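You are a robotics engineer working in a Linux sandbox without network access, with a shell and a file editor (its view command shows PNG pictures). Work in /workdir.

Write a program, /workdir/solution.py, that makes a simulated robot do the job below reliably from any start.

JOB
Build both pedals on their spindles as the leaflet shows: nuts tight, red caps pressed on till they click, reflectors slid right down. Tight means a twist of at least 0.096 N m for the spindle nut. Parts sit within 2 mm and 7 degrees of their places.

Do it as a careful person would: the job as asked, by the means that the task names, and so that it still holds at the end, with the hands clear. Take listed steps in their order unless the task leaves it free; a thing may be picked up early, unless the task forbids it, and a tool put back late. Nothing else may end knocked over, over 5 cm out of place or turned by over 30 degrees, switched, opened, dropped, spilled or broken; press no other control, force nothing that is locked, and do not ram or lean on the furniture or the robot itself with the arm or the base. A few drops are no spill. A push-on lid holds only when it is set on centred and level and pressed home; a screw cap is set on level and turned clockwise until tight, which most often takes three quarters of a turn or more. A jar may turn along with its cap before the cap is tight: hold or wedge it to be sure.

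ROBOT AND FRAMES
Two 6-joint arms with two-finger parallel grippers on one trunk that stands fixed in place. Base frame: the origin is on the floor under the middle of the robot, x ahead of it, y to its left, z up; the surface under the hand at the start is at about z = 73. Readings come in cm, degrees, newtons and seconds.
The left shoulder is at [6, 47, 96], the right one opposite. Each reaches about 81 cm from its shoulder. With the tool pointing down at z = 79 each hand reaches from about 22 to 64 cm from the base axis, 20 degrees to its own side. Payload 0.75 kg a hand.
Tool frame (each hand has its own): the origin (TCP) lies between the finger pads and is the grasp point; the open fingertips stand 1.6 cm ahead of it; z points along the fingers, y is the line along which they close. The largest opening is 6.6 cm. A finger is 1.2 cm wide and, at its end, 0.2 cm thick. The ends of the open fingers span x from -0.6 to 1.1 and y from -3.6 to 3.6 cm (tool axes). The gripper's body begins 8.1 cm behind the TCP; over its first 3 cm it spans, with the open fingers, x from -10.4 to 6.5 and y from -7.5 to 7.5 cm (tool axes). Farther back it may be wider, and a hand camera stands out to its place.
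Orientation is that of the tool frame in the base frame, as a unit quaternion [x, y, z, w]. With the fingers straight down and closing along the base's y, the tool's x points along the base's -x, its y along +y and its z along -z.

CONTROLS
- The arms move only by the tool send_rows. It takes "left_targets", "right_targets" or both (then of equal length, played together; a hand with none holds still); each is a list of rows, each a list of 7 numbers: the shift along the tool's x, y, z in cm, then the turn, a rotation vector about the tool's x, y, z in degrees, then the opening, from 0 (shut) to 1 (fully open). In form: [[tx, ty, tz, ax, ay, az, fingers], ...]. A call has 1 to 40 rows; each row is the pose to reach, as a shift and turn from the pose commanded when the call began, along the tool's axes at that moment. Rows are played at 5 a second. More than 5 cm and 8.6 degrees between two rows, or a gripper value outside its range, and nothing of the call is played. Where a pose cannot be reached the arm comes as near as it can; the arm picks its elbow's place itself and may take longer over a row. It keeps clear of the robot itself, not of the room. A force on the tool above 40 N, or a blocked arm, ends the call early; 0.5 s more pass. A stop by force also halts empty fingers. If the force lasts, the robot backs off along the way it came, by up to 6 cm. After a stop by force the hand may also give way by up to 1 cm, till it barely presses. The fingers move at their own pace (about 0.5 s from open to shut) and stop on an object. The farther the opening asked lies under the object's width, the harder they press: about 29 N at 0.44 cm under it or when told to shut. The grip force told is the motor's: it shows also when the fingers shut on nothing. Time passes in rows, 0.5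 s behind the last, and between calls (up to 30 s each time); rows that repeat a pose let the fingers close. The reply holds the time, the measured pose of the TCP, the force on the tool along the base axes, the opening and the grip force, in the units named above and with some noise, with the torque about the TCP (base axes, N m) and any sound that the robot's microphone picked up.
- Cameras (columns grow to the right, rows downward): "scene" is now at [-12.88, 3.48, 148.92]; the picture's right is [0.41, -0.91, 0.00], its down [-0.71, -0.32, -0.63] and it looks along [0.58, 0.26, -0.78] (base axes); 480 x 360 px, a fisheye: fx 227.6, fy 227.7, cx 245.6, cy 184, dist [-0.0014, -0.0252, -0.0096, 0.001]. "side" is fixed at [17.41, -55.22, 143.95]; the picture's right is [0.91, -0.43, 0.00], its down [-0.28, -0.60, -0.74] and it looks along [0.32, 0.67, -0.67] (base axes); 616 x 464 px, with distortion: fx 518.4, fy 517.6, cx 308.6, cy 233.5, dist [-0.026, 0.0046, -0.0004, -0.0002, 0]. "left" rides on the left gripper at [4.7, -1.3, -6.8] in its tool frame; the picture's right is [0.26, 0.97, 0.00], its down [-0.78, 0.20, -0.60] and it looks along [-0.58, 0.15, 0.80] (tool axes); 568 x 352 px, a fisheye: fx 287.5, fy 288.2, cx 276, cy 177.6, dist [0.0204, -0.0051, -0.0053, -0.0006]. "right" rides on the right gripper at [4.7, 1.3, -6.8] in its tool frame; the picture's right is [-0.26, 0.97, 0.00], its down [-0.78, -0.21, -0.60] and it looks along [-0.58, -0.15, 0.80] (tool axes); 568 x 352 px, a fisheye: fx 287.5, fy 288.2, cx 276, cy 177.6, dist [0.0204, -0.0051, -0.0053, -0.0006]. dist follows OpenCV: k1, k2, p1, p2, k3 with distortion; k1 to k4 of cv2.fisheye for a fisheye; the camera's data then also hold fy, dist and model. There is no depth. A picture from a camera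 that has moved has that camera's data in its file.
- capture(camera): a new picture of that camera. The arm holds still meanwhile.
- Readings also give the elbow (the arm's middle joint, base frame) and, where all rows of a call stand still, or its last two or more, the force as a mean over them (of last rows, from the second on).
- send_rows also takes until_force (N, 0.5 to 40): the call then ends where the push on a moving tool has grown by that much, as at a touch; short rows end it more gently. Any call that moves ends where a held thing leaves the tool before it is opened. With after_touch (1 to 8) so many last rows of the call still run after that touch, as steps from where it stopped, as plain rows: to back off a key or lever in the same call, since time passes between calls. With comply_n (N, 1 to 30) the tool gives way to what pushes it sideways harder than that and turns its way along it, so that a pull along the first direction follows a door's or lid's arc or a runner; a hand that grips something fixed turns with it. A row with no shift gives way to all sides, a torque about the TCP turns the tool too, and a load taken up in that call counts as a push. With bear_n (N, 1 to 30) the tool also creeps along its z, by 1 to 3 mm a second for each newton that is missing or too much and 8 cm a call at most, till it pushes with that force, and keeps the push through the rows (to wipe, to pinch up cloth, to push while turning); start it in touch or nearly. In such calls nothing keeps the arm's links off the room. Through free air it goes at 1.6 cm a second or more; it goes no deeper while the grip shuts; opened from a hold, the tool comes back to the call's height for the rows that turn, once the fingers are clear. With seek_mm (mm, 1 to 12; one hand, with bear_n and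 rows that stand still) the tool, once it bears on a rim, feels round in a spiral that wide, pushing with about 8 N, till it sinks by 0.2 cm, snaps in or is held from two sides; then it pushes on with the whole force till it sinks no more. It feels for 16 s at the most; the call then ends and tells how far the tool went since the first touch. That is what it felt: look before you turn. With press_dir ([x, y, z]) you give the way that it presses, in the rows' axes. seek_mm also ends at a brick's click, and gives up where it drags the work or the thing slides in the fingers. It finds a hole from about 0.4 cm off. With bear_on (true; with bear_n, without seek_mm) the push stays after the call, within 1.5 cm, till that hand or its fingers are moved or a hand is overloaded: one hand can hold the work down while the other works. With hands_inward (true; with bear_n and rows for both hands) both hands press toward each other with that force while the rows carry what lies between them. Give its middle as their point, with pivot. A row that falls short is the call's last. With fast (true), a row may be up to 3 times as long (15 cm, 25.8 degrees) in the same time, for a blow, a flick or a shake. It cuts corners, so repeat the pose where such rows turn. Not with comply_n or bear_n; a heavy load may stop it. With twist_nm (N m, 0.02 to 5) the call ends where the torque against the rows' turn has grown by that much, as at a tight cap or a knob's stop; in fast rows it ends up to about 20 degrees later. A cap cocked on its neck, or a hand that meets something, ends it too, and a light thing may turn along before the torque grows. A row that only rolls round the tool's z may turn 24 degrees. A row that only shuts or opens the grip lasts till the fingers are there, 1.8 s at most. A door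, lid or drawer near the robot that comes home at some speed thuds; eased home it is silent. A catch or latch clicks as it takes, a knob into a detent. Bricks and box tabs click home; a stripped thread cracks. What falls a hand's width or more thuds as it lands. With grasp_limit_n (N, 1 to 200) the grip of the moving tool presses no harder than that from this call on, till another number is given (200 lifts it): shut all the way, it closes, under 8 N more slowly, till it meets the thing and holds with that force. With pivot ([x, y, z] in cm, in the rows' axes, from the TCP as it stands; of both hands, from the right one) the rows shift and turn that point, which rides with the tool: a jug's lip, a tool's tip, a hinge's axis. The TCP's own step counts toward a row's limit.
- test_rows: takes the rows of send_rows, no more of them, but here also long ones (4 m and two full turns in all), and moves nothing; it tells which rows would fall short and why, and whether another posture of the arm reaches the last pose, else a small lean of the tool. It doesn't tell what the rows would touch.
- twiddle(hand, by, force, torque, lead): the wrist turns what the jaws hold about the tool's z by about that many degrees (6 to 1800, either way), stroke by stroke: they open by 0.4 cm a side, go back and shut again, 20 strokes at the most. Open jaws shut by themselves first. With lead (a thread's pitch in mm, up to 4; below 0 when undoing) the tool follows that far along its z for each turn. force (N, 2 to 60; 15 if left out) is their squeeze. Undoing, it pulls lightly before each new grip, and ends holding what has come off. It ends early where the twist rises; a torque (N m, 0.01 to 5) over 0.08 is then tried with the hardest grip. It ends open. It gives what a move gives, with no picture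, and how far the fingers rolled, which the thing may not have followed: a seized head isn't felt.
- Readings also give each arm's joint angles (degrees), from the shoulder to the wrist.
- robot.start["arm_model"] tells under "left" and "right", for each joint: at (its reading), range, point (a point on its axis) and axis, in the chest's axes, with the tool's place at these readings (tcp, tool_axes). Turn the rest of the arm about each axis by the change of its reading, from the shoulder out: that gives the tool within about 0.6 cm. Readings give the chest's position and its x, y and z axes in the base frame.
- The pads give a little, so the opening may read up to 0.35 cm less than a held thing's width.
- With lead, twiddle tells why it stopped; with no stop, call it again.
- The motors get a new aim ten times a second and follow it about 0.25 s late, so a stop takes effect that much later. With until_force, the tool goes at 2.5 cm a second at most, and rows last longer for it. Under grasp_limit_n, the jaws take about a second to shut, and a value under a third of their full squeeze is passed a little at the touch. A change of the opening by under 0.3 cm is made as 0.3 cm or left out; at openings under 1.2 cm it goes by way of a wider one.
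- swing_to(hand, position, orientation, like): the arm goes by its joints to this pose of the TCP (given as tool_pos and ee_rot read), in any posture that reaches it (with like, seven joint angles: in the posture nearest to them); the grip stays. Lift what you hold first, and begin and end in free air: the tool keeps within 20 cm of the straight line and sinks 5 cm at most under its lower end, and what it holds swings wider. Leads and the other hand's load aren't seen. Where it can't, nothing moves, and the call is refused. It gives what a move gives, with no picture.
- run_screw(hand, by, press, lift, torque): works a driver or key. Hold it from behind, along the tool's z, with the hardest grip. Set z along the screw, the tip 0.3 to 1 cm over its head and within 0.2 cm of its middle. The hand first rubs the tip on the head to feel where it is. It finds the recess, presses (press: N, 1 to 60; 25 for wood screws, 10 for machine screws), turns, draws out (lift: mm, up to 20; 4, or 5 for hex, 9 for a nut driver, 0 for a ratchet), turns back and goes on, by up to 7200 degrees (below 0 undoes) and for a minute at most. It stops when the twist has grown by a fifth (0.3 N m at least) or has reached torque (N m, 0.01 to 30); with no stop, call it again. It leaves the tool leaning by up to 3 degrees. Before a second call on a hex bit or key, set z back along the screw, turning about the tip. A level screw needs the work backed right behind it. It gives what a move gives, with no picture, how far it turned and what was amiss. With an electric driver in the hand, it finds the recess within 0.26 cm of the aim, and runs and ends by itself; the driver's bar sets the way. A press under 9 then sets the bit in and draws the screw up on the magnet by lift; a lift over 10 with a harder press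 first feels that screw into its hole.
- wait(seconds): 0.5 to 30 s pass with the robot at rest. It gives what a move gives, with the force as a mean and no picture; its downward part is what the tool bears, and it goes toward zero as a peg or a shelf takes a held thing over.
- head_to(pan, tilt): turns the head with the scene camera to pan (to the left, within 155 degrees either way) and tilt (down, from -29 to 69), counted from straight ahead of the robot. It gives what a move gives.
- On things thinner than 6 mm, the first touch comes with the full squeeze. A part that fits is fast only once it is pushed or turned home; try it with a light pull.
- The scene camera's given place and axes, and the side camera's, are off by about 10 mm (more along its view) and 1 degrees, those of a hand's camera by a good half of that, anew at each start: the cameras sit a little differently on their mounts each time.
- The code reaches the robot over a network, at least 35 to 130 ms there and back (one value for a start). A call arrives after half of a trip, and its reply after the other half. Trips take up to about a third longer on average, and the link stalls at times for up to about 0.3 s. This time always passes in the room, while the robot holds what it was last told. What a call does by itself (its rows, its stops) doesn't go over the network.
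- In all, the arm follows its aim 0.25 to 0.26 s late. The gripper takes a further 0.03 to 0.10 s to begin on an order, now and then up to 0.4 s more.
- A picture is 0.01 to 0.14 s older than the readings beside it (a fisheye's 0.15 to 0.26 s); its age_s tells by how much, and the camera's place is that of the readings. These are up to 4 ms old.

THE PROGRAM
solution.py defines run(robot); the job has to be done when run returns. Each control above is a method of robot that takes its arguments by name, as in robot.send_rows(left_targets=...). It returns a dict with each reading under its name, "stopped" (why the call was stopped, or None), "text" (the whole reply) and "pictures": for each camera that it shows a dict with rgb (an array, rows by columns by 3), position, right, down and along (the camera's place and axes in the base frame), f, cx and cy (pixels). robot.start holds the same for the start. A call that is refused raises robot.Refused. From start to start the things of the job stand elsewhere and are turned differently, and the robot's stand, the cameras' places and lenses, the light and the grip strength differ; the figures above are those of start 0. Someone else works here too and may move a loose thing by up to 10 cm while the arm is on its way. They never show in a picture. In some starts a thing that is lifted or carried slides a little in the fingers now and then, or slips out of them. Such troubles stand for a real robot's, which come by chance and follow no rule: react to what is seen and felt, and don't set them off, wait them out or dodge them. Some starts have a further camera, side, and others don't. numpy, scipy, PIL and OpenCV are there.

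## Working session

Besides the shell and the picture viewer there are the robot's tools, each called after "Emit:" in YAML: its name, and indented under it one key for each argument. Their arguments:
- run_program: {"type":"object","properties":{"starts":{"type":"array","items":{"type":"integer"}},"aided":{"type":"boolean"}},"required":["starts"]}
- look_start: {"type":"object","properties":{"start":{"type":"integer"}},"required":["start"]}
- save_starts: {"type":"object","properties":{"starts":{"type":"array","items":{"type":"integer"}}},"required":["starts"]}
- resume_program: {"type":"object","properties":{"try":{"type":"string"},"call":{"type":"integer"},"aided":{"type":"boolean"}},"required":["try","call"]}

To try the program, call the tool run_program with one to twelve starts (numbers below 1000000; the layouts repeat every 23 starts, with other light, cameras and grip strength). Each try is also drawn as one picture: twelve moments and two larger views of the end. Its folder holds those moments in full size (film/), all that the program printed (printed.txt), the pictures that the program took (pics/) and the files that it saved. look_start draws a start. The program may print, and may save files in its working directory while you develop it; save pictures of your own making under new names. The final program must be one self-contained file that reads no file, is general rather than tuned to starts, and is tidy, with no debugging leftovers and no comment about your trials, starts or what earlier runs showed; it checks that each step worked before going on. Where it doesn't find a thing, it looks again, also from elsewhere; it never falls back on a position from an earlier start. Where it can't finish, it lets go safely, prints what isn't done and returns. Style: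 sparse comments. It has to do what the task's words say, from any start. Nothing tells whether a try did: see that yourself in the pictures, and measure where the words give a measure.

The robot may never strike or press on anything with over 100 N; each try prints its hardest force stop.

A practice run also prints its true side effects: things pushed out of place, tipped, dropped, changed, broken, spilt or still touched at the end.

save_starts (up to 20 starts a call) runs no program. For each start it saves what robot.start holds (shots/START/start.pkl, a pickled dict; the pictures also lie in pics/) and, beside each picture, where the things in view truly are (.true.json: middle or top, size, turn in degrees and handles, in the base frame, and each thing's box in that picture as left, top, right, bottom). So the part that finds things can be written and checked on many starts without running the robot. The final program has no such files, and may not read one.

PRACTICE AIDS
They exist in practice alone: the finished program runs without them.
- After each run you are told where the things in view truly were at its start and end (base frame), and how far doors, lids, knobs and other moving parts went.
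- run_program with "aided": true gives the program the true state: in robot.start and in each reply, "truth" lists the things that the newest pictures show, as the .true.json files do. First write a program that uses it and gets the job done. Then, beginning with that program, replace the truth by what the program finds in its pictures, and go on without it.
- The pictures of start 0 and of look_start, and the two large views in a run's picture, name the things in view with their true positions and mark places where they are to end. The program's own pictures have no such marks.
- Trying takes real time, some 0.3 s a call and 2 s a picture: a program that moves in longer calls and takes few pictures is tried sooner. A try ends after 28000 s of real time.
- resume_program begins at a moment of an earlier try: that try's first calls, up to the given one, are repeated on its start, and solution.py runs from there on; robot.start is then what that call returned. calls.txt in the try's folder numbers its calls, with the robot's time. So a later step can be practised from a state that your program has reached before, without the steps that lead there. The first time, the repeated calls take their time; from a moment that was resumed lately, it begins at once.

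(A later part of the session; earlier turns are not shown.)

```bash
cd /workdir; ls; wc -l src/*.py; cat dev/mk.sh; cat dev/trace.py
```

```text
dev
old
pics
runs
shots
solution.py
src
start0
  127 src/a_geom.py
   99 src/b_view.py
  196 src/c_shapes.py
   62 src/d_fingers.py
   56 src/e_parts.py
  189 src/f_arm.py
  108 src/g_filter.py
  120 src/h_find.py
  216 src/i_bench.py
  218 src/j_plan.py
  214 src/k_hands.py
  352 src/l_job.py
 1957 total
#!/bin/bash
# mk.sh            -> final file;  mk.sh LAST [TRY STEP] -> traced file
cd /workdir; cat src/*.py > solution.py
if [ -n "$1" ]; then cat dev/trace.py >> solution.py; if [ -n "$2" ]; then echo "LAST,RESUME=$1,('$2',$3)"; grep -a "^== $3 \|^== END" runs/$2/printed.txt | head -1 >&2; else echo "LAST,RESUME=$1,None"; fi >> solution.py; fi


# ---- practice only ----
import pickle, time, os, traceback
np.set_printoptions(precision=2, suppress=True, linewidth=200)
_KIND={'pedal body':'body','pedal bearing':'bearing','spindle nut':'nut','dust cap':'cap','amber reflector':'reflector','pedal holder':'holder'}
_HT={'body':7,'bearing':.6,'nut':.9,'cap':2.2,'reflector':5.6}
class Spy:
    def __init__(s,robot): s.r=robot; s.start=robot.start; s.Refused=robot.Refused; s.truth=robot.start.get('truth'); s.n=0; s.replies=[]; s.looks=[]
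    def __getattr__(s,name):
        def f(**k):
            s.n+=1; r=getattr(s.r,name)(**k)
            if r.get('truth') is not None: s.truth=r['truth']
            extra=[l for l in r.get('text','').split('\n') if l and not l.startswith(('time','left_','right_','chest','head','stops so far')) and 'joints allow' not in l]
            if extra and name!='capture': print(s.n,'   #',name,[e[:110] for e in extra])
            s.replies.append((s.n,name,{**r,'pictures':{c:{a:b for a,b in p.items() if a!='rgb'} for c,p in (r.get('pictures') or {}).items()}}))
            return r
        return f
class _P(pickle.Pickler):
    def persistent_id(s,o):
        if isinstance(o,type) and globals().get(o.__name__) is o: return ('g',o.__name__)
        if isinstance(o,Spy): return ('robot',0)
        if isinstance(o,Model): return ('m',next(k for k,m in MODELS.items() if m is o))
class _U(pickle.Unpickler):
    def persistent_load(s,p): return globals()[p[1]] if p[0]=='g' else MODELS[p[1]] if p[0]=='m' else s.robot
def _rel(job,t):
    M=inv(job.holder.pose)@t.pose
    return '%s%s t%s y%.0f'%(t.kind[:3],M[:3,3],(M[:2,2]/DEG).round(0) if M[2,2]>.9 else round(angle(M[:3,2],EZ)),heading(M[:,0]))
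def _true(job,t):
    T=job.robot.truth or []; H=[x for x in T if x['name']=='pedal holder']; L=[x for x in T if _KIND.get(x['name'])==t.kind]
    if not L or t.kind=='holder': return ''
    c=apply(t.pose,(0,0,_HT[t.kind]/2)); x=min(L,key=lambda x:norm(x['centre']-c))
    if H: job.true_holder=pose(np.r_[H[0]['centre'][:2],74.2],rz(wrap(H[0]['yaw']+90,180)))
    d=apply(inv(job.holder.pose),c)-apply(inv(getattr(job,'true_holder',job.holder.pose)),x['centre'])
    return ' [err%s T%s z%.1f Y%.0f]'%(d.round(1),x['tilt'],x['foot_top_z'][0]-74.2,x['yaw'])
def _hook(cls,name,after=None,before=None):
    f=getattr(cls,name)
    def g(s,*a,**k):
        if before: print(s.robot.n,name,before(s,*a))
        r=f(s,*a,**k)
        if after: print(s.robot.n,' ',name,after(s,r,*a))
        return r
    setattr(cls,name,g)
def _look(s,v,arm):
    s.robot.looks.append((s.robot.n,arm.name,v.pose,arm.camera.state,arm.width,[(t.kind,t.pose) for t in s.things],[v.support.get(t) for t in s.things]))
    t=arm.held or getattr(s,'focus',None); sup=lambda t:'%.2f'%v.support[t] if t in v.support else '-'
    return '%s b%s h%s '%(arm.name[0],sup(s.board),sup(s.holder))+('%s %s%s'%(sup(t),_rel(s,t),_true(s,t)) if t else '')+(' in%s'%t.state[:3,3] if arm.held else '')+''.join(' LOW:%s%.2f'%(x.kind,u) for x,u in v.support.items() if u<GOOD and x is not t)
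def _focus(s,p): s.focus=p; return _rel(s,p)
_hook(Job,'look',_look)
_hook(Job,'calibrate',lambda s,r,arm:(r,unstep(inv(arm.lens)@arm.camera.state)))
_hook(Job,'recover',lambda s,r,v:[_rel(s,t)+_true(s,t) for t in s.loose() if t.kind not in STANDS]+['LOST '+t.kind for t in s.lost])
_hook(Job,'pick',None,lambda s,p,arm,M,f,o:(_focus(s,p),arm.name,'tilt %.0f az %.0f flip %d open %.1f'%(angle(M[:3,2],-EZ),heading(M[:,1])-90,M[2,0]>0,o)))
_hook(Job,'attach',lambda s,r,arm,p:arm.width)
_hook(Job,'sink',lambda s,r,arm,g,fl,o=(0,0):'%.2f off%s at%s F%s'%(r,np.array(o),(arm.held.at-g.at)[:2],arm.force))
_hook(Job,'approach',None,lambda s,arm,g,p,h,o:_focus(s,p))
_hook(Job,'take_holder',None,lambda s,*a:_focus(s,s.holder))
_hook(Job,'leave_holder',lambda s,r:(unstep(inv(s.home.pose)@s.holder.pose),[(x['centre'],x['yaw']) for x in s.robot.truth or [] if x['name']=='pedal holder']))
_hook(Job,'stroke',lambda s,r,arm,c:(r,arm.q[5].round(),arm.reply[arm.name+'_moment'],arm.width))
_hook(Job,'lose',None,lambda s,t:t.kind)
_n=Arm.nudge
def _nudge(s,M,point,load=None):
    _n(s,M,point,load)
    if load is not None and not s.held: print(s.robot.n,'    push',(apply(s.pose,point)-apply(M,point))[:2],'z %.2f'%(apply(s.pose,point)[2]-74.2),s.force)
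Arm.nudge=_nudge
def run(robot):
    start=robot.start; robot=Spy(robot); first=0
    if RESUME:
        u=_U(open(f'/workdir/runs/{RESUME[0]}/ck{RESUME[1]}.pkl','rb')); u.robot=robot; job,robot.n=u.load(); first=RESUME[1]
    else: job=Job(robot)
    steps=job.steps()
    try:
        for i,st in enumerate(steps):
            if i<first or i>=LAST: continue
            with open(f'ck{i}.pkl','wb') as f: _P(f).dump((job,robot.n))
            print('==',i,st[0],'call',robot.n,'cpu %.0f'%time.process_time()); job.attempt(*st[1:])
        with open(f'ck{min(LAST,len(steps))}.pkl','wb') as f: _P(f).dump((job,robot.n))
        print('== END call',robot.n,'cpu %.0f'%time.process_time())
    except Failed as e: print('== FAILED',st[0],e)
    except Exception: print('== CRASH',traceback.format_exc())
    finally: pickle.dump((robot.looks,robot.replies,{**start,'pictures':{c:dict(p) for c,p in start['pictures'].items()}}),open('log.pkl','wb'))
```

```bash
cd /workdir; cat src/l_job.py
```

```text
SEATED = (0.04, 0.04, 0.03, 0.4, 0.4, 2)


class Job(Hands):
    """The steps of the leaflet. A seat is named by its kind, its side and, for a reflector, its slot."""

    def __init__(self, robot):
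        super().__init__(robot)
        self.mounted, self.done, self.home = {}, [], None

    def arm_of(self, side):
        return self.arms[side < 0]

    def find_board(self):
        for arm in self.arms:
            arm.sync()
            arm.follow([arm.joints(station(arm, *PARK))])
        for pan, tilt in ((0, 45), (0, 35), (15, 55), (-15, 55)):
            self.robot.head_to(pan=pan, tilt=tilt)
            M = board_pose(View(self.robot.capture(camera="scene")["pictures"]["scene"]))
            if M is not None:
                break
        else:
            raise Failed("the board is nowhere to be seen")
        self.board = self.new("board", None, M, (1.5, 1.5, 0.001, 0.001, 0.001, 2))
        self.surroundings = Thing("surroundings", np.eye(4), self.board)
        self.holder = self.new("holder", self.board, np.eye(4), (0.06, 0.06, 0.001, 0.001, 0.001, 0.3))
        for kind, side in itertools.product(STANDS, (1, -1)):
            for x, y, z in STANDS[kind]:
                self.new(kind, self.board, pose((x, side * y, z), rz(90)), (0.03, 0.03, 0.02, 0.3, 0.3, 1))
        for kind, side in itertools.product(("body", "cap", "nut"), (1, -1)):
            self.lose(self.new(kind, self.board, pose((-8, side * 16, 0)), np.zeros(6)))

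    def take_stock(self):
        views = []
        for arm in self.arms:
            for place in SURVEY:
                self.travel(self.use(arm), station(arm, *place))
                if self.calibrate(arm):
                    break
            views += self.survey(arm)
            if not arm.locked:
                raise Failed(f"the {arm.name} camera does not make out the board")
        self.recover(views)
        while self.lost:
            self.search(self.lost[0])

    def together(self, poses, lift):
        """Moves both hands through these lists of poses, a row for each, and lets each bear this weight."""
        commands = {}
        for arm in self.arms:
            path, load = [arm.joints(M, 0) for M in poses[arm]], arm.strain(lift * EZ, apply(arm.pose, FINGERTIP))
            if any(q is None for q in path):
                raise Failed("the holder is out of reach")
            commands[arm] = [arm.leading(q, last)[0] + load for q, last in zip(path, [arm.q] + path)]
        play(commands)

    def holder_way(self, end):
        x = unstep(inv(self.holder.pose) @ end) * [1, 1, 0, 0, 0, 1]
        return [self.holder.pose @ step(x * share) for share in np.linspace(0, 1, int(norm(x[:3]) / 0.55) + 3)]

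    def lean(self, M, near, far):
        """A tilt that goes from near to far as the holder goes from the workplace to its home."""
        return np.interp(apply(inv(self.board.pose), M[:3, 3])[0], (-DRAW, 0), (near, far))

    def hauling(self, arm, way):
        """Tool poses that keep hold of a spindle's collar along the holder's way."""
        collar = pose((0, arm.side * SPINDLE_Y, 0), rz(-60 * arm.side))
        return [M @ collar @ pose((0.8, 0, 0)) @ pinch(1.7, 0, self.lean(M, 24, 38), True) for M in way]

    def in_the_way(self):
        """A loose part that the holder or the hands would meet, or None."""
        way = self.holder_way(self.workplace())
        hands = [M for arm in self.arms for M in self.hauling(arm, way)]
        hands += [up(self.hauling(arm, way)[0], rise) for arm in self.arms for rise in (2, 4, 6)]
        for part in self.loose():
            if part.kind not in STANDS:
                gaps = [self.holder.model.distance(apply(inv(M) @ part.pose, part.model.points)).min() for M in way]
                if min(gaps) < min(1.5, gaps[0] - 0.2) or min(hand_room(M, 3.2, [part]) for M in hands) < 0.4:
                    return part

    def draw_holder_near(self):
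        for _ in range(8):
            while self.lost:
                self.search(self.lost[0])
            part = self.in_the_way()
            if not part:
                break
            self.examine(part)
            self.restage(part, np.sign(part.at[1]))
        else:
            raise Failed("the holder's way cannot be cleared")
        if not self.home:
            self.home = self.add(Thing("home", self.holder.state, self.board), np.zeros(6))
            self.hand_over(self.home, None)
        self.take_holder(lambda arm: self.hauling(arm, [self.holder.pose])[0], 3.2)
        if self.lost or self.in_the_way():
            raise Failed("something has been put in the holder's way")
        for arm in self.arms:
            arm.jaws(0, grasp_limit_n=200)
            if not 1.5 < arm.width < 2.3:
                raise Failed("the grip on a spindle is not right")
        self.move_holder(self.workplace(), self.hauling, 5)
        for arm in self.arms:
            arm.jaws(3.2)
        self.leave_holder()
        if norm(self.holder.at - self.workplace()[:3, 3]) > 2.5:
            raise Failed("the holder has not come along")

    def take_holder(self, goal, opening):
        for arm in self.arms:
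            arm.opening = opening
            self.travel(arm, goal(arm) @ pose((0, 0, -3.5)))
            for back in (1.2, 0):
                self.confirm(arm, self.holder)
                arm.slide(goal(arm) @ pose((0, 0, -back)))
            arm.settle(goal(arm), FINGERTIP, 0.12)

    def move_holder(self, end, grips, lift=0):
        """Slides the holder with both hands. The board may creep along; what lies on the table does not."""
        way, start = self.holder_way(end), self.arms[0].pose
        for part in self.loose() + self.lost:
            if self.ground(part.middle[None])[0] == TABLE:
                self.hand_over(part, None)
        try:
            self.together({arm: grips(arm, way) for arm in self.arms}, lift)
        finally:
            reached = min(way, key=lambda M: abs(norm(M[:3, 3] - way[0][:3, 3]) - norm((self.arms[0].pose - start)[:3, 3])))
            self.loosen(self.board, (0.6, 0.3, 0, 0, 0, 0.5))
            self.place(self.holder, self.board, inv(self.board.pose) @ reached, (0.7, 0.4, 0.001, 0.001, 0.001, 1.5))

    def leave_holder(self):
        for arm in self.arms:
            arm.slide(arm.pose @ pose((0, 0, -4)))
            self.look(arm)
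        for arm in self.arms:
            self.park(arm)
            self.views(arm, [station(arm, 46, 6, 94, -20, 20)])

    def shoving(self, arm, way):
        """Tool poses that keep a front corner of the holder between the open fingers."""
        corner = pose(PLATE.half * [-1, arm.side, 0], rz(-60 * arm.side)) @ pose((0.2, 0.625 * arm.side, 0))
        return [M @ corner @ pinch(0.5, 0, self.lean(M, 20, 27), True) for M in way]

    def push_holder_back(self):
        self.take_holder(lambda arm: self.shoving(arm, [self.holder.pose @ pose((-0.4, 0, 0))])[0], 2.5)
        beyond = np.zeros(6)
        for _ in range(4):
            self.move_holder(self.home.pose @ step(beyond), self.shoving)
            for arm in self.arms:
                self.look(arm)
            short = unstep(inv(self.holder.pose) @ self.home.pose) * [1, 1, 0, 0, 0, 1]
            if short[0] < 0.15:
                break
            beyond += 0.8 * short
        self.leave_holder()
        if norm(self.holder.at - self.home.at) > 2:
            raise Failed("the holder is not back in its place")

    def seat(self, kind, side, slot):
        """The parent that a part sits on in the end, and its pose there."""
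        if kind == "reflector":
            body = self.mounted["body", side, 0]
            outward = np.sign(body.state[1, 0]) * side
            return body, pose((slot * outward * SLOT_X, 0, SEAT[kind] - SEAT["body"]))
        return self.holder, pose((0, side * SPINDLE_Y, SEAT[kind]))

    def mount(self, kind, side, slot):
        """Fetches a part and puts it on, as far down as it goes without force."""
        parts = self.loose(kind) + [part for part in self.lost if part.kind == kind]
        part = max(parts, key=lambda part: side * part.at[1])
        parent, state = self.seat(kind, side, slot)
        entry, let_go, depth = ENTRY[kind]
        turns = (0, 180) if kind == "reflector" else range(0, 360, 10)
        goals = [(0, Thing(kind, up(state, let_go - SEAT[kind]) @ pose(R=rz(turn)), parent)) for turn in turns]
        arm = self.fetch(part, side, goals, entry - let_go + 1)
        goal = self.insert(arm, goals, entry - let_go, depth)
        falls = let_go - SEAT[kind] if kind == "reflector" else 0
        self.release(arm, parent, up(goal.state, -falls), SEATED)
        self.mounted[kind, side, slot] = part
        self.loosen(part, (0, 0, 0.3, 1, 1, 3), part.pose)
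        self.inspect(arm, part)

    def inspect(self, arm, part):
        """Looks at a mounted part and returns the height of its foot over the board."""
        view = self.look(arm)
        if view.support.get(part, 0) < GOOD and self.vanished(view, part):
            self.mounted = {seat: other for seat, other in self.mounted.items() if other is not part}
            self.put(part, part.pose, AT_REST)
            self.lose(part)
            raise Failed(f"a {part.kind} has not stayed in its place")
        return part.at[2] - self.board.at[2]

    def from_above(self, arm, side, azimuths, offset=np.eye(4)):
        """The pose of the upright tool on a spindle's axis, as a function of its fingertips' height."""
        def goal(azimuth, height):
            return self.holder.pose @ pose((0, side * SPINDLE_Y, height + 1.6), aim(azimuth, 0, False)) @ offset

        def rolled(azimuth):
            q = arm.joints(goal(azimuth, TIP), 0)
            return np.inf if q is None else abs(q[5])

        return functools.partial(goal, min(azimuths, key=rolled))

    def approach(self, arm, goal, part, height, opening):
        self.use(arm).opening = opening
        self.travel(arm, goal(max(height, TIP) + 1.5))
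        self.inspect(arm, part)
        arm.slide(goal(height + 0.4))
        self.inspect(arm, part)
        arm.settle(goal(height), FINGERTIP)

    def roll(self, arm, to, pace, **options):
        """Turns the last joint alone to this reading, by so many degrees a row."""
        steps = np.linspace(arm.command[5], to, int(abs(to - arm.command[5]) / pace) + 2)[1:]
        play({arm: [np.r_[arm.command[:5], value] for value in steps]}, **options)

    def tip_height(self, arm):
        return apply(arm.pose, FINGERTIP)[2] - self.board.at[2]

    def line_up(self, body, side):
        """Turns a body on its spindle till it lies along the holder."""
        arm = self.arm_of(side)
        for _ in range(4):
            yaw = heading(body.state[:, 0])
            turn = wrap(90 - yaw, 180)
            if abs(turn) < 2:
                return
            goal = self.from_above(arm, side, (yaw + turn / 2, yaw + turn / 2 + 180), pose(R=rz(turn / 2)))
            self.approach(arm, goal, body, SEAT["body"] + 5.5, 4)
            arm.jaws(0, grasp_limit_n=15)
            start = arm.q[5]
            self.roll(arm, np.clip(arm.command[5] + side * turn, -170, 170), 6)
            body.state = body.state @ pose(R=rz(side * (arm.q[5] - start)))
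            self.loosen(body, (0.02, 0.02, 0.1, 0.3, 0.3, 2 + 0.05 * abs(turn)))
            arm.jaws(4)
            arm.slide(up(arm.pose, 4))
            self.inspect(arm, body)
        raise Failed("a body does not line up")

    def press(self, part, side, opening, strongest):
        """Pushes a part down its spindle with both fingertips, ever harder, till it is home."""
        arm, length = self.arm_of(side), part.model.high[2]
        goal = self.from_above(arm, side, range(0, 360, 15), pose(-FINGERTIP * EX))
        self.approach(arm, goal, part, part.state[2, 3] + length + 0.3, opening)
        force, height, arm.clicked = 0, self.tip_height(arm), False
        try:
            while force <= strongest and not arm.clicked:
                arm.nudge(goal(height - 0.15), FINGERTIP, arm.strain(-force * EZ, apply(arm.pose, FINGERTIP)))
                before, height = height, self.tip_height(arm)
                if height > before - 0.04:
                    force += 4 if height > SEAT[part.kind] + length + 0.1 else 10
        except Stopped:
            height = min(height, self.tip_height(arm))
        arm.slide(goal(TIP + 2))
        self.place(part, self.holder, pose((0, side * SPINDLE_Y, max(height - length, SEAT[part.kind]))), SEATED)
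        self.loosen(part, (0, 0, 0.1, 0, 0, 0))
        if max(height - length, self.inspect(arm, part)) > SEAT[part.kind] + 0.2 and not arm.clicked:
            raise Failed(f"a {part.kind} does not go home")

    def screw(self, nut, side):
        """Runs a nut down, stroke by stroke, and tightens it."""
        arm, clockwise, height = self.arm_of(side), -side, SEAT["nut"] + 0.35
        self.approach(arm, self.from_above(arm, side, range(0, 360, 15)), nut, height, 2.9)
        for stroke in range(12):
            self.roll(arm, -168 * clockwise, 22)
            if stroke % 3 == 2:
                self.inspect(arm, nut)
            azimuth = heading(-(inv(self.holder.pose) @ arm.pose)[:, 0])
            arm.settle(self.from_above(arm, side, [azimuth])(height), 1.6 * EZ, 0.08)
            arm.jaws(0, grasp_limit_n=200)
            if abs(arm.width - 1.66) > 0.3:
                raise Failed("the grip on a nut is not right")
            start, tight = arm.q[5], self.stroke(arm, clockwise)
            sunk = min(abs(arm.q[5] - start) / 3600, nut.state[2, 3] - SEAT["nut"])
            nut.state = up(nut.state, -sunk)
            self.loosen(nut, (0, 0, 0.05, 0, 0, 0))
            arm.jaws(2.9)
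            if tight:
                break
        arm.slide(up(arm.pose, 2.5))
        self.loosen(nut, (0, 0, 0.15, 0, 0, 0))
        if self.inspect(arm, nut) > SEAT["nut"] + 0.25 or not tight:
            raise Failed("a nut does not come tight")

    def stroke(self, arm, clockwise):
        """Turns the held nut on. True once it resists with more than the twist that it needs."""
        while clockwise * arm.q[5] < 160:
            try:
                self.roll(arm, 168 * clockwise, 10, twist_nm=0.09)
            except Stopped:
                for _ in range(14):
                    if clockwise * arm.q[5] > 168 or arm.width < 1.3:
                        return False
                    self.roll(arm, arm.q[5] + 4 * clockwise, 1.5)
                    if arm.reply[arm.name + "_moment"][2] > 0.19:
                        return True
        return False

    def build(self, kind, side, slot=0):
        if (kind, side, slot) not in self.mounted:
            self.mount(kind, side, slot)
        part = self.mounted[kind, side, slot]
        if kind == "body":
            self.line_up(part, side)
        elif kind == "bearing":
            self.press(part, side, 1.2, 24)
        elif kind == "nut":
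            self.screw(part, side)
        elif kind == "cap":
            self.press(part, side, 0.8, 24)
        if part.at[2] - self.board.at[2] > SEAT[kind] + 0.35:
            raise Failed(f"a {kind} stands too high")

    def attempt(self, action, *arguments):
        """Does a step; after trouble it makes all safe and tries again."""
        for tries_left in range(4, -1, -1):
            try:
                return action(*arguments)
            except (Failed, self.robot.Refused) as trouble:
                print("Trouble:", trouble)
                self.make_safe()
                if not tries_left:
                    raise Failed(trouble)

    def steps(self):
        steps = [("finding the board", self.find_board), ("finding the parts", self.take_stock),
                 ("drawing the holder near", self.draw_holder_near)]
        for kind, arm in itertools.product(("body", "bearing", "nut", "cap"), self.arms):
            steps.append((f"the {arm.name} {kind}", self.build, kind, arm.side))
        for arm, (name, slot) in itertools.product(self.arms, (("inner", -1), ("outer", 1))):
            steps.append((f"the {arm.name} {name} reflector", self.build, "reflector", arm.side, slot))
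        return steps + [("pushing the holder back", self.push_holder_back)]


# Heights of a part's foot: where it meets the work, where it is let go, and how near to that it has to come.
ENTRY = {"body": (TIP, 2.6, 0.12), "bearing": (TIP, 10.6, 0.14), "nut": (TIP, 10.4, 0.15), "cap": (TIP, 9.4, 0.2),
         "reflector": (8.7, 5.6, 0.1)}


def run(robot):
    job = Job(robot)
    steps = job.steps()
    try:
        while steps:
            job.attempt(*steps[0][1:])
            steps.pop(0)
        print("Both pedals are built.")
    except Failed as trouble:
        print(f"Not done ({trouble}):", ", ".join(step[0] for step in steps))
    for arm in job.arms:
        job.park(arm)
```

```bash
cd /workdir; cat src/k_hands.py src/f_arm.py
```

```text
PARK = (30, 32, 100, 25, 10)
SURVEY = [(50, 8, 96, -20, 30), (58, 16, 96, -20, 30), (58, 36, 96, -20, 30), (42, 32, 96, -20, 40), (42, 8, 96, 40, 30)]
# Where a part is tried next when it catches on its way down.
PECKS = [(0, 0), (0, 0)] + [r * rz(a)[:2, 0] for r, turn in ((0.08, 0), (0.15, 30))
                            for a in turn + np.array([0, 180, 60, 240, 120, 300])]


class Hands(Planner):
    """Moves, finds, picks up and sets down."""

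    def travel(self, arm, goal):
        for path, speed in zip(self.route(arm, goal), (2.5, 4, 2)):
            if np.abs(path[-1] - arm.q).max() > 0.6:
                arm.follow(path, speed)

    def park(self, arm):
        if norm(arm.pose[:3, 3] - station(arm, *PARK)[:3, 3]) > 3:
            self.travel(arm, station(arm, *PARK))

    def use(self, arm):
        """Clears the room for this arm."""
        for other in self.arms:
            if other is not arm:
                self.park(other)
        return arm

    def views(self, arm, poses):
        views = []
        for M in poses:
            self.travel(self.use(arm), M)
            views.append(self.look(arm))
        return views

    def views_of(self, place, distance, count):
        for arm in sorted(self.arms, key=lambda arm: norm(place - arm.shoulder)):
            arm.opening = max(arm.opening, 4)
            poses = self.vantages(arm, place, distance, count)
            if poses:
                return self.views(arm, poses)
        return []

    def survey(self, arm, shift=0):
        arm.opening = OPENING
        return self.views(arm, [station(arm, x - shift, y + shift, *rest) for x, y, *rest in SURVEY])

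    def search(self, part):
        """Looks for a lost part where it was last, then everywhere."""
        place = part.middle * [1, 1, 0] + EZ * (TABLE + 2)
        self.recover(self.views_of(place, 15, 2))
        for shift, arm in itertools.product((0, 5), sorted(self.arms, key=lambda arm: norm(place - arm.shoulder))):
            if part in self.lost:
                self.recover(self.survey(arm, shift))
        if part in self.lost:
            raise Failed(f"a {part.kind} is nowhere to be seen")

    def examine(self, part):
        """Looks closely at a part whose way of lying is in doubt."""
        if part.kind == "cap" or part.axis[2] < 0.99 or len(self.levels(part.at, 1.6)) > 1 and part.kind == "nut":
            place = part.middle
            self.lose(part)
            self.recover(self.views_of(place, 7.5, 3))
            if part in self.lost:
                self.search(part)

    def confirm(self, arm, part):
        """Takes a look and makes sure that the part still lies as it did."""
        before = part.pose
        view = self.look(arm)
        turned = norm(rotvec(part.pose[:3, :3] @ before[:3, :3].T)) > 15
        if part in self.lost or norm(part.at - before[:3, 3]) > 1.5 or turned:
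            raise Failed(f"a {part.kind} has been moved")
        if view.support.get(part, 0) < 0.3:
            self.lose(part)
            raise Failed(f"a {part.kind} does not lie as it seemed to")

    def pick(self, part, arm, M, frame, opening):
        """Closes the tool at M on a part that lies at frame, and lifts it."""
        if frame[:3, 2] @ part.axis < 0:
            self.place(part, self.board, inv(self.board.pose) @ frame, ASKEW)
        grip = inv(M) @ frame
        over = np.max(apply(frame, part.model.points)[:, 2]) - np.min(apply(M, CORNERS)[:, 2])
        self.use(arm).opening = opening
        self.travel(arm, raised(arm, M, M[2, 3] + over + 2.2))
        for rise in (over + 0.7, 0.5):
            self.confirm(arm, part)
            arm.slide(up(part.pose @ inv(grip), rise))
        self.confirm(arm, part)
        arm.settle(part.pose @ inv(grip), FINGERTIP, 0.08, 0.1)
        arm.jaws(0, grasp_limit_n=GRIP[part.kind][2])
        if abs(arm.width + 0.15 - breadth(part.kind, grip)) > 0.35:
            self.lose(part)
            raise Failed(f"the grip on a {part.kind} is not right")
        self.attach(arm, part)
        arm.slide(up(arm.pose, 2.5))
        self.check_grip(arm)

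    def attach(self, arm, part):
        """The jaws have drawn the part to their middle and squared it up."""
        state = inv(arm.pose) @ part.pose
        point = apply(state, apply(inv(state), FINGERTIP - 0.3 * EZ) * EZ)
        closing = np.round(state[1, :3]) if part.kind == "reflector" else state[1, :3] * [1, 1, 0]
        squared = pose(point * [1, 0, 1], swing(state[:3, :3] @ closing, EY)) @ pose(-point) @ state
        self.place(part, arm, squared, (0, 0, 0, 0, 0, 3 * (part.kind == "body")))
        self.loosen(part, (0.1, 0.02, 0.08, 0.5, 1.5, 0.5), arm.pose @ pose(point))
        arm.held = part

    def check_grip(self, arm):
        part = arm.held
        if arm.width < 0.25:
            raise Failed(f"a {part.kind} has slipped out")
        return self.look(arm)

    def release(self, arm, parent, state, spread):
        """Lets go of the part, which then sits at this pose on its new parent, and rises clear of it."""
        part = arm.held
        over = np.max(apply(part.pose, part.model.points)[:, 2]) - np.min(apply(arm.pose, CORNERS)[:, 2])
        arm.jaws(arm.width + 1.2)
        arm.held = None
        self.place(part, parent, state, spread)
        arm.slide(up(arm.pose, over + 1.5))

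    def sink(self, arm, goal, floor, offset=(0, 0)):
        """Lowers the held part toward a goal under a light push. Returns the height over it at which it stays."""
        part = arm.held
        heights = [part.at[2] - goal.at[2]]
        while heights[-1] > floor and (len(heights) < 4 or heights[-4] - heights[-1] > 0.07):
            target = pose((*offset, heights[-1] - 0.25)) @ goal.pose @ inv(part.state)
            arm.nudge(target, part.state[:3, 3], np.zeros(6))
            heights.append(part.at[2] - goal.at[2])
        return heights[-1]

    def hover(self, arm, goal, height, offset=(0, 0), tries=8):
        part = arm.held
        arm.settle(pose((*offset, height)) @ goal.pose @ inv(part.state), part.state[:3, 3], 0.05, 0.15, tries)

    def carry(self, arm, goals, rise):
        """Brings the held part over the best of the goals, and returns that one."""
        part = arm.held
        plan = self.placing(arm, part, part.state, goals, rise)
        if not plan:
            raise Failed(f"a {part.kind} is held the wrong way")
        self.travel(arm, up(plan[1], rise))
        self.check_grip(arm)
        return plan[2]

    def set_down(self, arm, goals):
        part = arm.held
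        goal = self.carry(arm, goals, 2.5)
        arm.slide(up(goal.pose @ inv(part.state), 0.35))
        self.sink(arm, goal, -0.05)
        M = pose(goal.at, swing(goal.axis, EZ) @ goal.pose[:3, :3]) if goal.axis[2] > 0.5 else goal.pose
        M[2, 3] = self.ground(goal.middle[None])[0] - np.min(part.model.points @ M[2, :3])
        self.release(arm, self.board, inv(self.board.pose) @ M, AT_REST)
        self.look(arm)

    def restage(self, part, side):
        """Moves a part to a free place where the arm of this side can take it, and rights it as far as one grip can."""
        spots = self.free_spots(part, side)
        for some in (spots[:4], spots[4:60:6]):
            goals = functools.partial(self.resting, part, some, part.axis[2] < -0.5)
            plan = self.transfer(part, goals, 2.5)
            if plan:
                self.pick(part, *plan)
                return self.set_down(plan[0], goals(part.state))
        raise Failed(f"a {part.kind} lies where no hand can take it")

    def fetch(self, part, side, goals, rise):
        """Takes a part so that it can go to one of the goals. Returns the arm that holds it."""
        for turn in range(4):
            if part in self.lost:
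                self.search(part)
            self.examine(part)
            plan = self.transfer(part, lambda grip: goals, rise, 8 + 3 * turn)
            if plan:
                self.pick(part, *plan)
                return plan[0]
            self.restage(part, side)
        raise Failed(f"there is no good grip on a {part.kind}")

    def insert(self, arm, goals, entry, depth):
        """Brings the held part over a goal, and down from the entry's height above it till it is within depth."""
        part = arm.held
        goal = self.carry(arm, goals, entry + 1)
        for height in (entry + 0.5, entry + 0.25):
            self.hover(arm, goal, height)
            self.check_grip(arm)
        height, misses = entry, 0
        while misses < len(PECKS):
            self.hover(arm, goal, height + 0.25, PECKS[misses], 6)
            before, height = height, self.sink(arm, goal, depth, PECKS[misses])
            if height <= depth:
                return goal
            if height < before - 0.5 or misses % 4 == 1:
                self.hover(arm, goal, height + 0.3, tries=3)
                self.check_grip(arm)
            misses = 0 if height < before - 0.5 else misses + 1
        raise Failed(f"a {part.kind} does not go down")

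    def make_safe(self):
        """After trouble: sets down what is held, notes what has fallen, and opens the hands."""
        for arm in self.arms:
            arm.rest(2)
            part = arm.held
            if part and arm.width > 0.25:
                spots = self.free_spots(part, arm.side)
                self.set_down(arm, self.resting(part, spots[:12], True, part.state))
            elif part:
                arm.held = None
                self.put(part, part.pose, AT_REST)
                self.lose(part)
            if not arm.opening:
                arm.jaws(arm.width + 1.2)


UPPER_ARM, FOREARM, WRIST = np.array([5.955, 0, 30]), 30.0, 19.97
LOWEST, HIGHEST = np.array([-170, -95, 28, -170, 12, -174.5]), np.array([170, 69, 170, 170, 124, 174.5])
MARGIN = np.array([0, 2, 2, 2, 2, 2])
OVERREACH = np.array([[0, 5, 4, 4, 4, 0.4], [0, 0.9, 4, 4, 1.9, 0.4]])
OPENING = 6.6
# How far a command leads a joint that moves backward, and one that moves forward.
LEAD = np.array([[-0.18, -2.8, -0.6, -0.3, -0.4, -0.35], [0.18, -0.45, 0.1, 0.3, 0.2, 0.35]])
LEAD_LIMITS = LEAD - [0.1, 1.0, 0.4, 0.2, 0.3, 0.2], LEAD + [0.1, 0.8, 0.4, 0.2, 0.3, 0.2]
STIFFNESS = np.array([1.0, 4.5, 4.2, 0.25, 1.0, 0.15])  # N m per degree
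# Joint offsets, their share that grows with reach, the shoulder's place, and what is left at the tool.
ARM_SPREAD = np.r_[np.full(6, 2.0), 0.5, 0.5, 0.5, 0.3, 0.3, 0.3, np.full(3, 0.08), np.full(3, 0.2)]


class Arm:
    """One arm: kinematics, the error of its readings, and moves that allow for the joints' friction."""

    def __init__(self, robot, name):
        self.robot, self.name, self.side = robot, name, 1 if name == "left" else -1
        self.shoulder = np.round(np.add(robot.start["arm_model"][name]["point"][1], robot.start["chest position"]), 1)
        self.state, self.parent, self.slot = np.zeros(len(ARM_SPREAD)), None, None
        self.read(robot.start)
        self.lens = inv(self.fk(self.q)) @ View(robot.start["pictures"][name]).told
        self.camera, self.seen_at = Thing("camera", self.lens, self), self.q
        self.lead, self.command, self.opening = LEAD, None, self.width
        self.held, self.locked, self.clicked, self.tint = None, False, False, np.zeros(3)

    def read(self, reply):
        def marks(q):
            return np.r_[q / 6, self.fk(q)[:3, 3], self.links(q)[0]]

        q = np.delete(reply[self.name + "_joint angles"], 2)
        slopes = np.array([marks(q + e) - marks(q) for e in 0.01 * np.eye(6)]).T / 0.01
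        told = np.r_[q / 6, reply[self.name + "_tool_pos"], reply[self.name + "_elbow"]]
        self.q = q + np.linalg.lstsq(slopes, told - marks(q), rcond=None)[0]
        self.width, self.force = reply[self.name + "_width"], np.array(reply[self.name + "_force"])
        self.reply, self.pose = reply, self.tool(self.q)

    def links(self, q):
        turn = rz(-self.side * q[0])
        elbow = self.shoulder + turn @ ry(q[1]) @ UPPER_ARM
        forearm = turn @ ry(q[1] + q[2] - 90)
        return elbow, elbow + FOREARM * forearm[:, 0], forearm

    def fk(self, q):
        _, wrist, forearm = self.links(q)
        R = forearm @ rx(-self.side * q[3]) @ ry(q[4]) @ rx(-self.side * q[5]) @ ry(90)
        return pose(wrist + WRIST * R[:, 2], R)

    def ik(self, M, otherwise=None):
        w = M[:3, 3] - WRIST * M[:3, 2] - self.shoulder
        d, upper = norm(w), norm(UPPER_ARM)
        if not 10 < d < upper + FOREARM - 0.02:
            return otherwise
        rise = np.arcsin(w[2] / d)
        lean = 90 - (rise + np.arccos((upper ** 2 + d * d - FOREARM ** 2) / (2 * upper * d))) / DEG
        drop = (np.arccos((FOREARM ** 2 + d * d - upper ** 2) / (2 * FOREARM * d)) - rise) / DEG
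        W = (rz(heading(w)) @ ry(drop)).T @ M[:3, :3] @ ry(-90)
        q1 = lean - heading(UPPER_ARM[[2, 0]])
        return np.array([-self.side * heading(w), q1, drop + 90 - q1, -self.side * heading((-W[2, 0], W[1, 0])),
                         angle(W[:, 0], EX), -self.side * heading((W[0, 2], W[0, 1]))])

    def offsets(self, q, error):
        levers = np.sin((np.cumsum(q[[1, 2, 4]]) + [11, 0, 0]) * DEG)
        sag = np.cumsum(levers[::-1])[::-1] / [3, 2, 1] * error[6:9]
        return error[:6] + [0, sag[0], sag[1], 0, sag[2], 0]

    def tool(self, q, error=None):
        """Where the tool truly is at these readings."""
        error = self.state if error is None else error
        return pose(error[9:12]) @ self.fk(q + self.offsets(q, error)) @ step(error[12:])

    def joints(self, M, margin=1.0):
        """The readings at which the tool truly is at M, or None out of reach."""
        q = self.ik(pose(-self.state[9:12]) @ M @ step(-self.state[12:]))
        if q is not None:
            q = q - self.offsets(q - self.state[:6], self.state)
            if np.all(q >= LOWEST + margin * MARGIN) and np.all(q <= HIGHEST - margin * MARGIN):
                return q

    def correct(self, state, change):
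        self.state = state + change
        self.pose = self.tool(self.q)

    def slopes(self):
        here = inv(self.pose)
        return np.array([unstep(here @ self.tool(self.q, self.state + e))
                         for e in 1e-3 * np.eye(len(ARM_SPREAD))]).T / 1e-3

    def sync(self):
        """Makes the commanded pose known again."""
        self.command = np.clip(self.q + self.lead.mean(0), LOWEST, HIGHEST)
        M = self.fk(self.command)
        self.read(self.robot.swing_to(hand=self.name, position=M[:3, 3].tolist(),
                                      orientation=Rotation.from_matrix(M[:3, :3]).as_quat().tolist(),
                                      like=np.insert(self.command, 2, 0).tolist()))

    def between(self, a, b, speed):
        """Joint commands from a to b in steps of at most this many cm and 1.7 times as many degrees."""
        marks = [self.fk(a + (b - a) * s) for s in np.linspace(0, 1, 9)]
        moves = np.array([unstep(inv(M) @ N) for M, N in zip(marks, marks[1:])])
        n = 8 * max(norm(moves[:, :3]).max() / speed, norm(moves[:, 3:]).max() / (1.7 * speed))
        return [a + (b - a) * s for s in np.linspace(0, 1, int(n) + 2)[1:]]

    def leading(self, q, last):
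        """The command that takes the joints from their last readings to q, and the way that each one moves."""
        way = np.sign(q - last) * (np.abs(q - last) > [0.02, 0.07, 0.1, 0.15, 0.1, 0.2])
        return q + self.lead.mean(0) + way * np.diff(self.lead, axis=0)[0] / 2, way

    def follow(self, path, speed=4.0, load=None, hold=0):
        """Leads the joints through these readings. Without a load the move is free, and it teaches the friction."""
        commands = [self.command]
        for q, last in zip(path, [self.q] + list(path)):
            command, way = self.leading(q, last)
            commands += self.between(commands[-1], command + (0 if load is None else load), speed)
        play({self: commands[1:] + commands[-1:] * hold})
        if load is None:
            change = np.clip(path[-1] - self.q, -0.4, 0.4) * [0.2, 0.35, 0.2, 0.1, 0.1, 0.1]
            self.lead = np.clip(self.lead + change * [way < 0, way > 0], *LEAD_LIMITS)

    def line(self, A, B):
        """Readings along the straight way between two tool poses, or None out of reach."""
        x = unstep(inv(A) @ B)
        shares = np.linspace(0, 1, int(max(norm(x[:3]) / 1.5, norm(x[3:]) / 4)) + 2)[1:]
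        path = [self.joints(A @ step(x * share), 0) for share in shares]
        return None if any(q is None for q in path) else path

    def slide(self, M, speed=1.5, load=None):
        path = self.line(self.pose, M)
        if not path:
            raise Failed("a place is out of reach")
        self.follow(path, speed, load)

    def rest(self, rows=1, **options):
        """Holds still, with each joint in the middle of its friction."""
        middle = self.q + self.lead.mean(0)
        play({self: self.between(self.command, middle, 4) + [middle] * (rows - 1)}, **options)

    def nudge(self, M, point, load=None):
        """A small move to M. Only three joints take up what a point on the tool is off sideways."""
        q = self.joints(M, 0)
        if q is None:
            raise Failed("a place is out of reach")
        q = np.where(np.abs(q - self.q) < [0, 0, 0.7, 1.0, 0, 1.0], self.q, q)
        here = apply(self.tool(q), point)
        slopes = np.array([apply(self.tool(q + e), point) - here for e in 0.01 * np.eye(6)]).T / 0.01
        free = np.array([1, 1, 0.05, 0.05, 1, 0.05])
        change = np.linalg.lstsq(np.vstack([slopes * free, 0.03 * np.eye(6)]),
                                 np.r_[apply(M, point) - here, np.zeros(6)], rcond=None)[0]
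        self.follow([q + free * change], 0.25, load)

    def settle(self, M, point, within=0.06, height=0.15, tries=8):
        """Brings a point on the tool to where M puts it, within this much sideways."""
        for _ in range(tries):
            miss = apply(M, point) - apply(self.pose, point)
            level = abs(miss[2]) < height
            if level and norm(miss[:2]) < within and norm(rotvec(M[:3, :3] @ self.pose[:3, :3].T)) < 1.2:
                break
            self.nudge(up(M, -miss[2] * (1 if level else 0.15)), point)

    def strain(self, force, point, torque=(0, 0, 0)):
        """How far the commands must lead the joints to push with this force at this point."""
        here = self.pose
        moves = np.array([unstep(self.tool(self.q + e) @ inv(here)) for e in 0.01 * np.eye(6)]) / 0.01
        speeds = (moves[:, :3] / DEG + np.cross(moves[:, 3:], point)) / 100
        return (speeds @ force + moves[:, 3:] @ torque) / STIFFNESS

    def jaws(self, width, **options):
        self.opening = float(np.clip(width, 0, OPENING))
        self.rest(3, **options)


def play(commands, **options):
    """Sends each arm's joint commands as rows, all at the same time."""
    arms = list(commands)
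    for first in range(0, len(commands[arms[0]]), 40):
        for arm in arms:
            part = np.clip(commands[arm][first:first + 40], LOWEST - OVERREACH[0], HIGHEST + OVERREACH[1])
            start, arm.command = inv(arm.fk(arm.command)), part[-1]
            options[arm.name + "_targets"] = [unstep(start @ arm.fk(q)).tolist() + [arm.opening / OPENING] for q in part]
        reply = arms[0].robot.send_rows(**options)
        for arm in arms:
            arm.read(reply)
            arm.clicked |= "snap" in reply["text"]
            if reply["stopped"]:
                arm.sync()
        if reply["stopped"]:
            raise Stopped(reply["stopped"])
```

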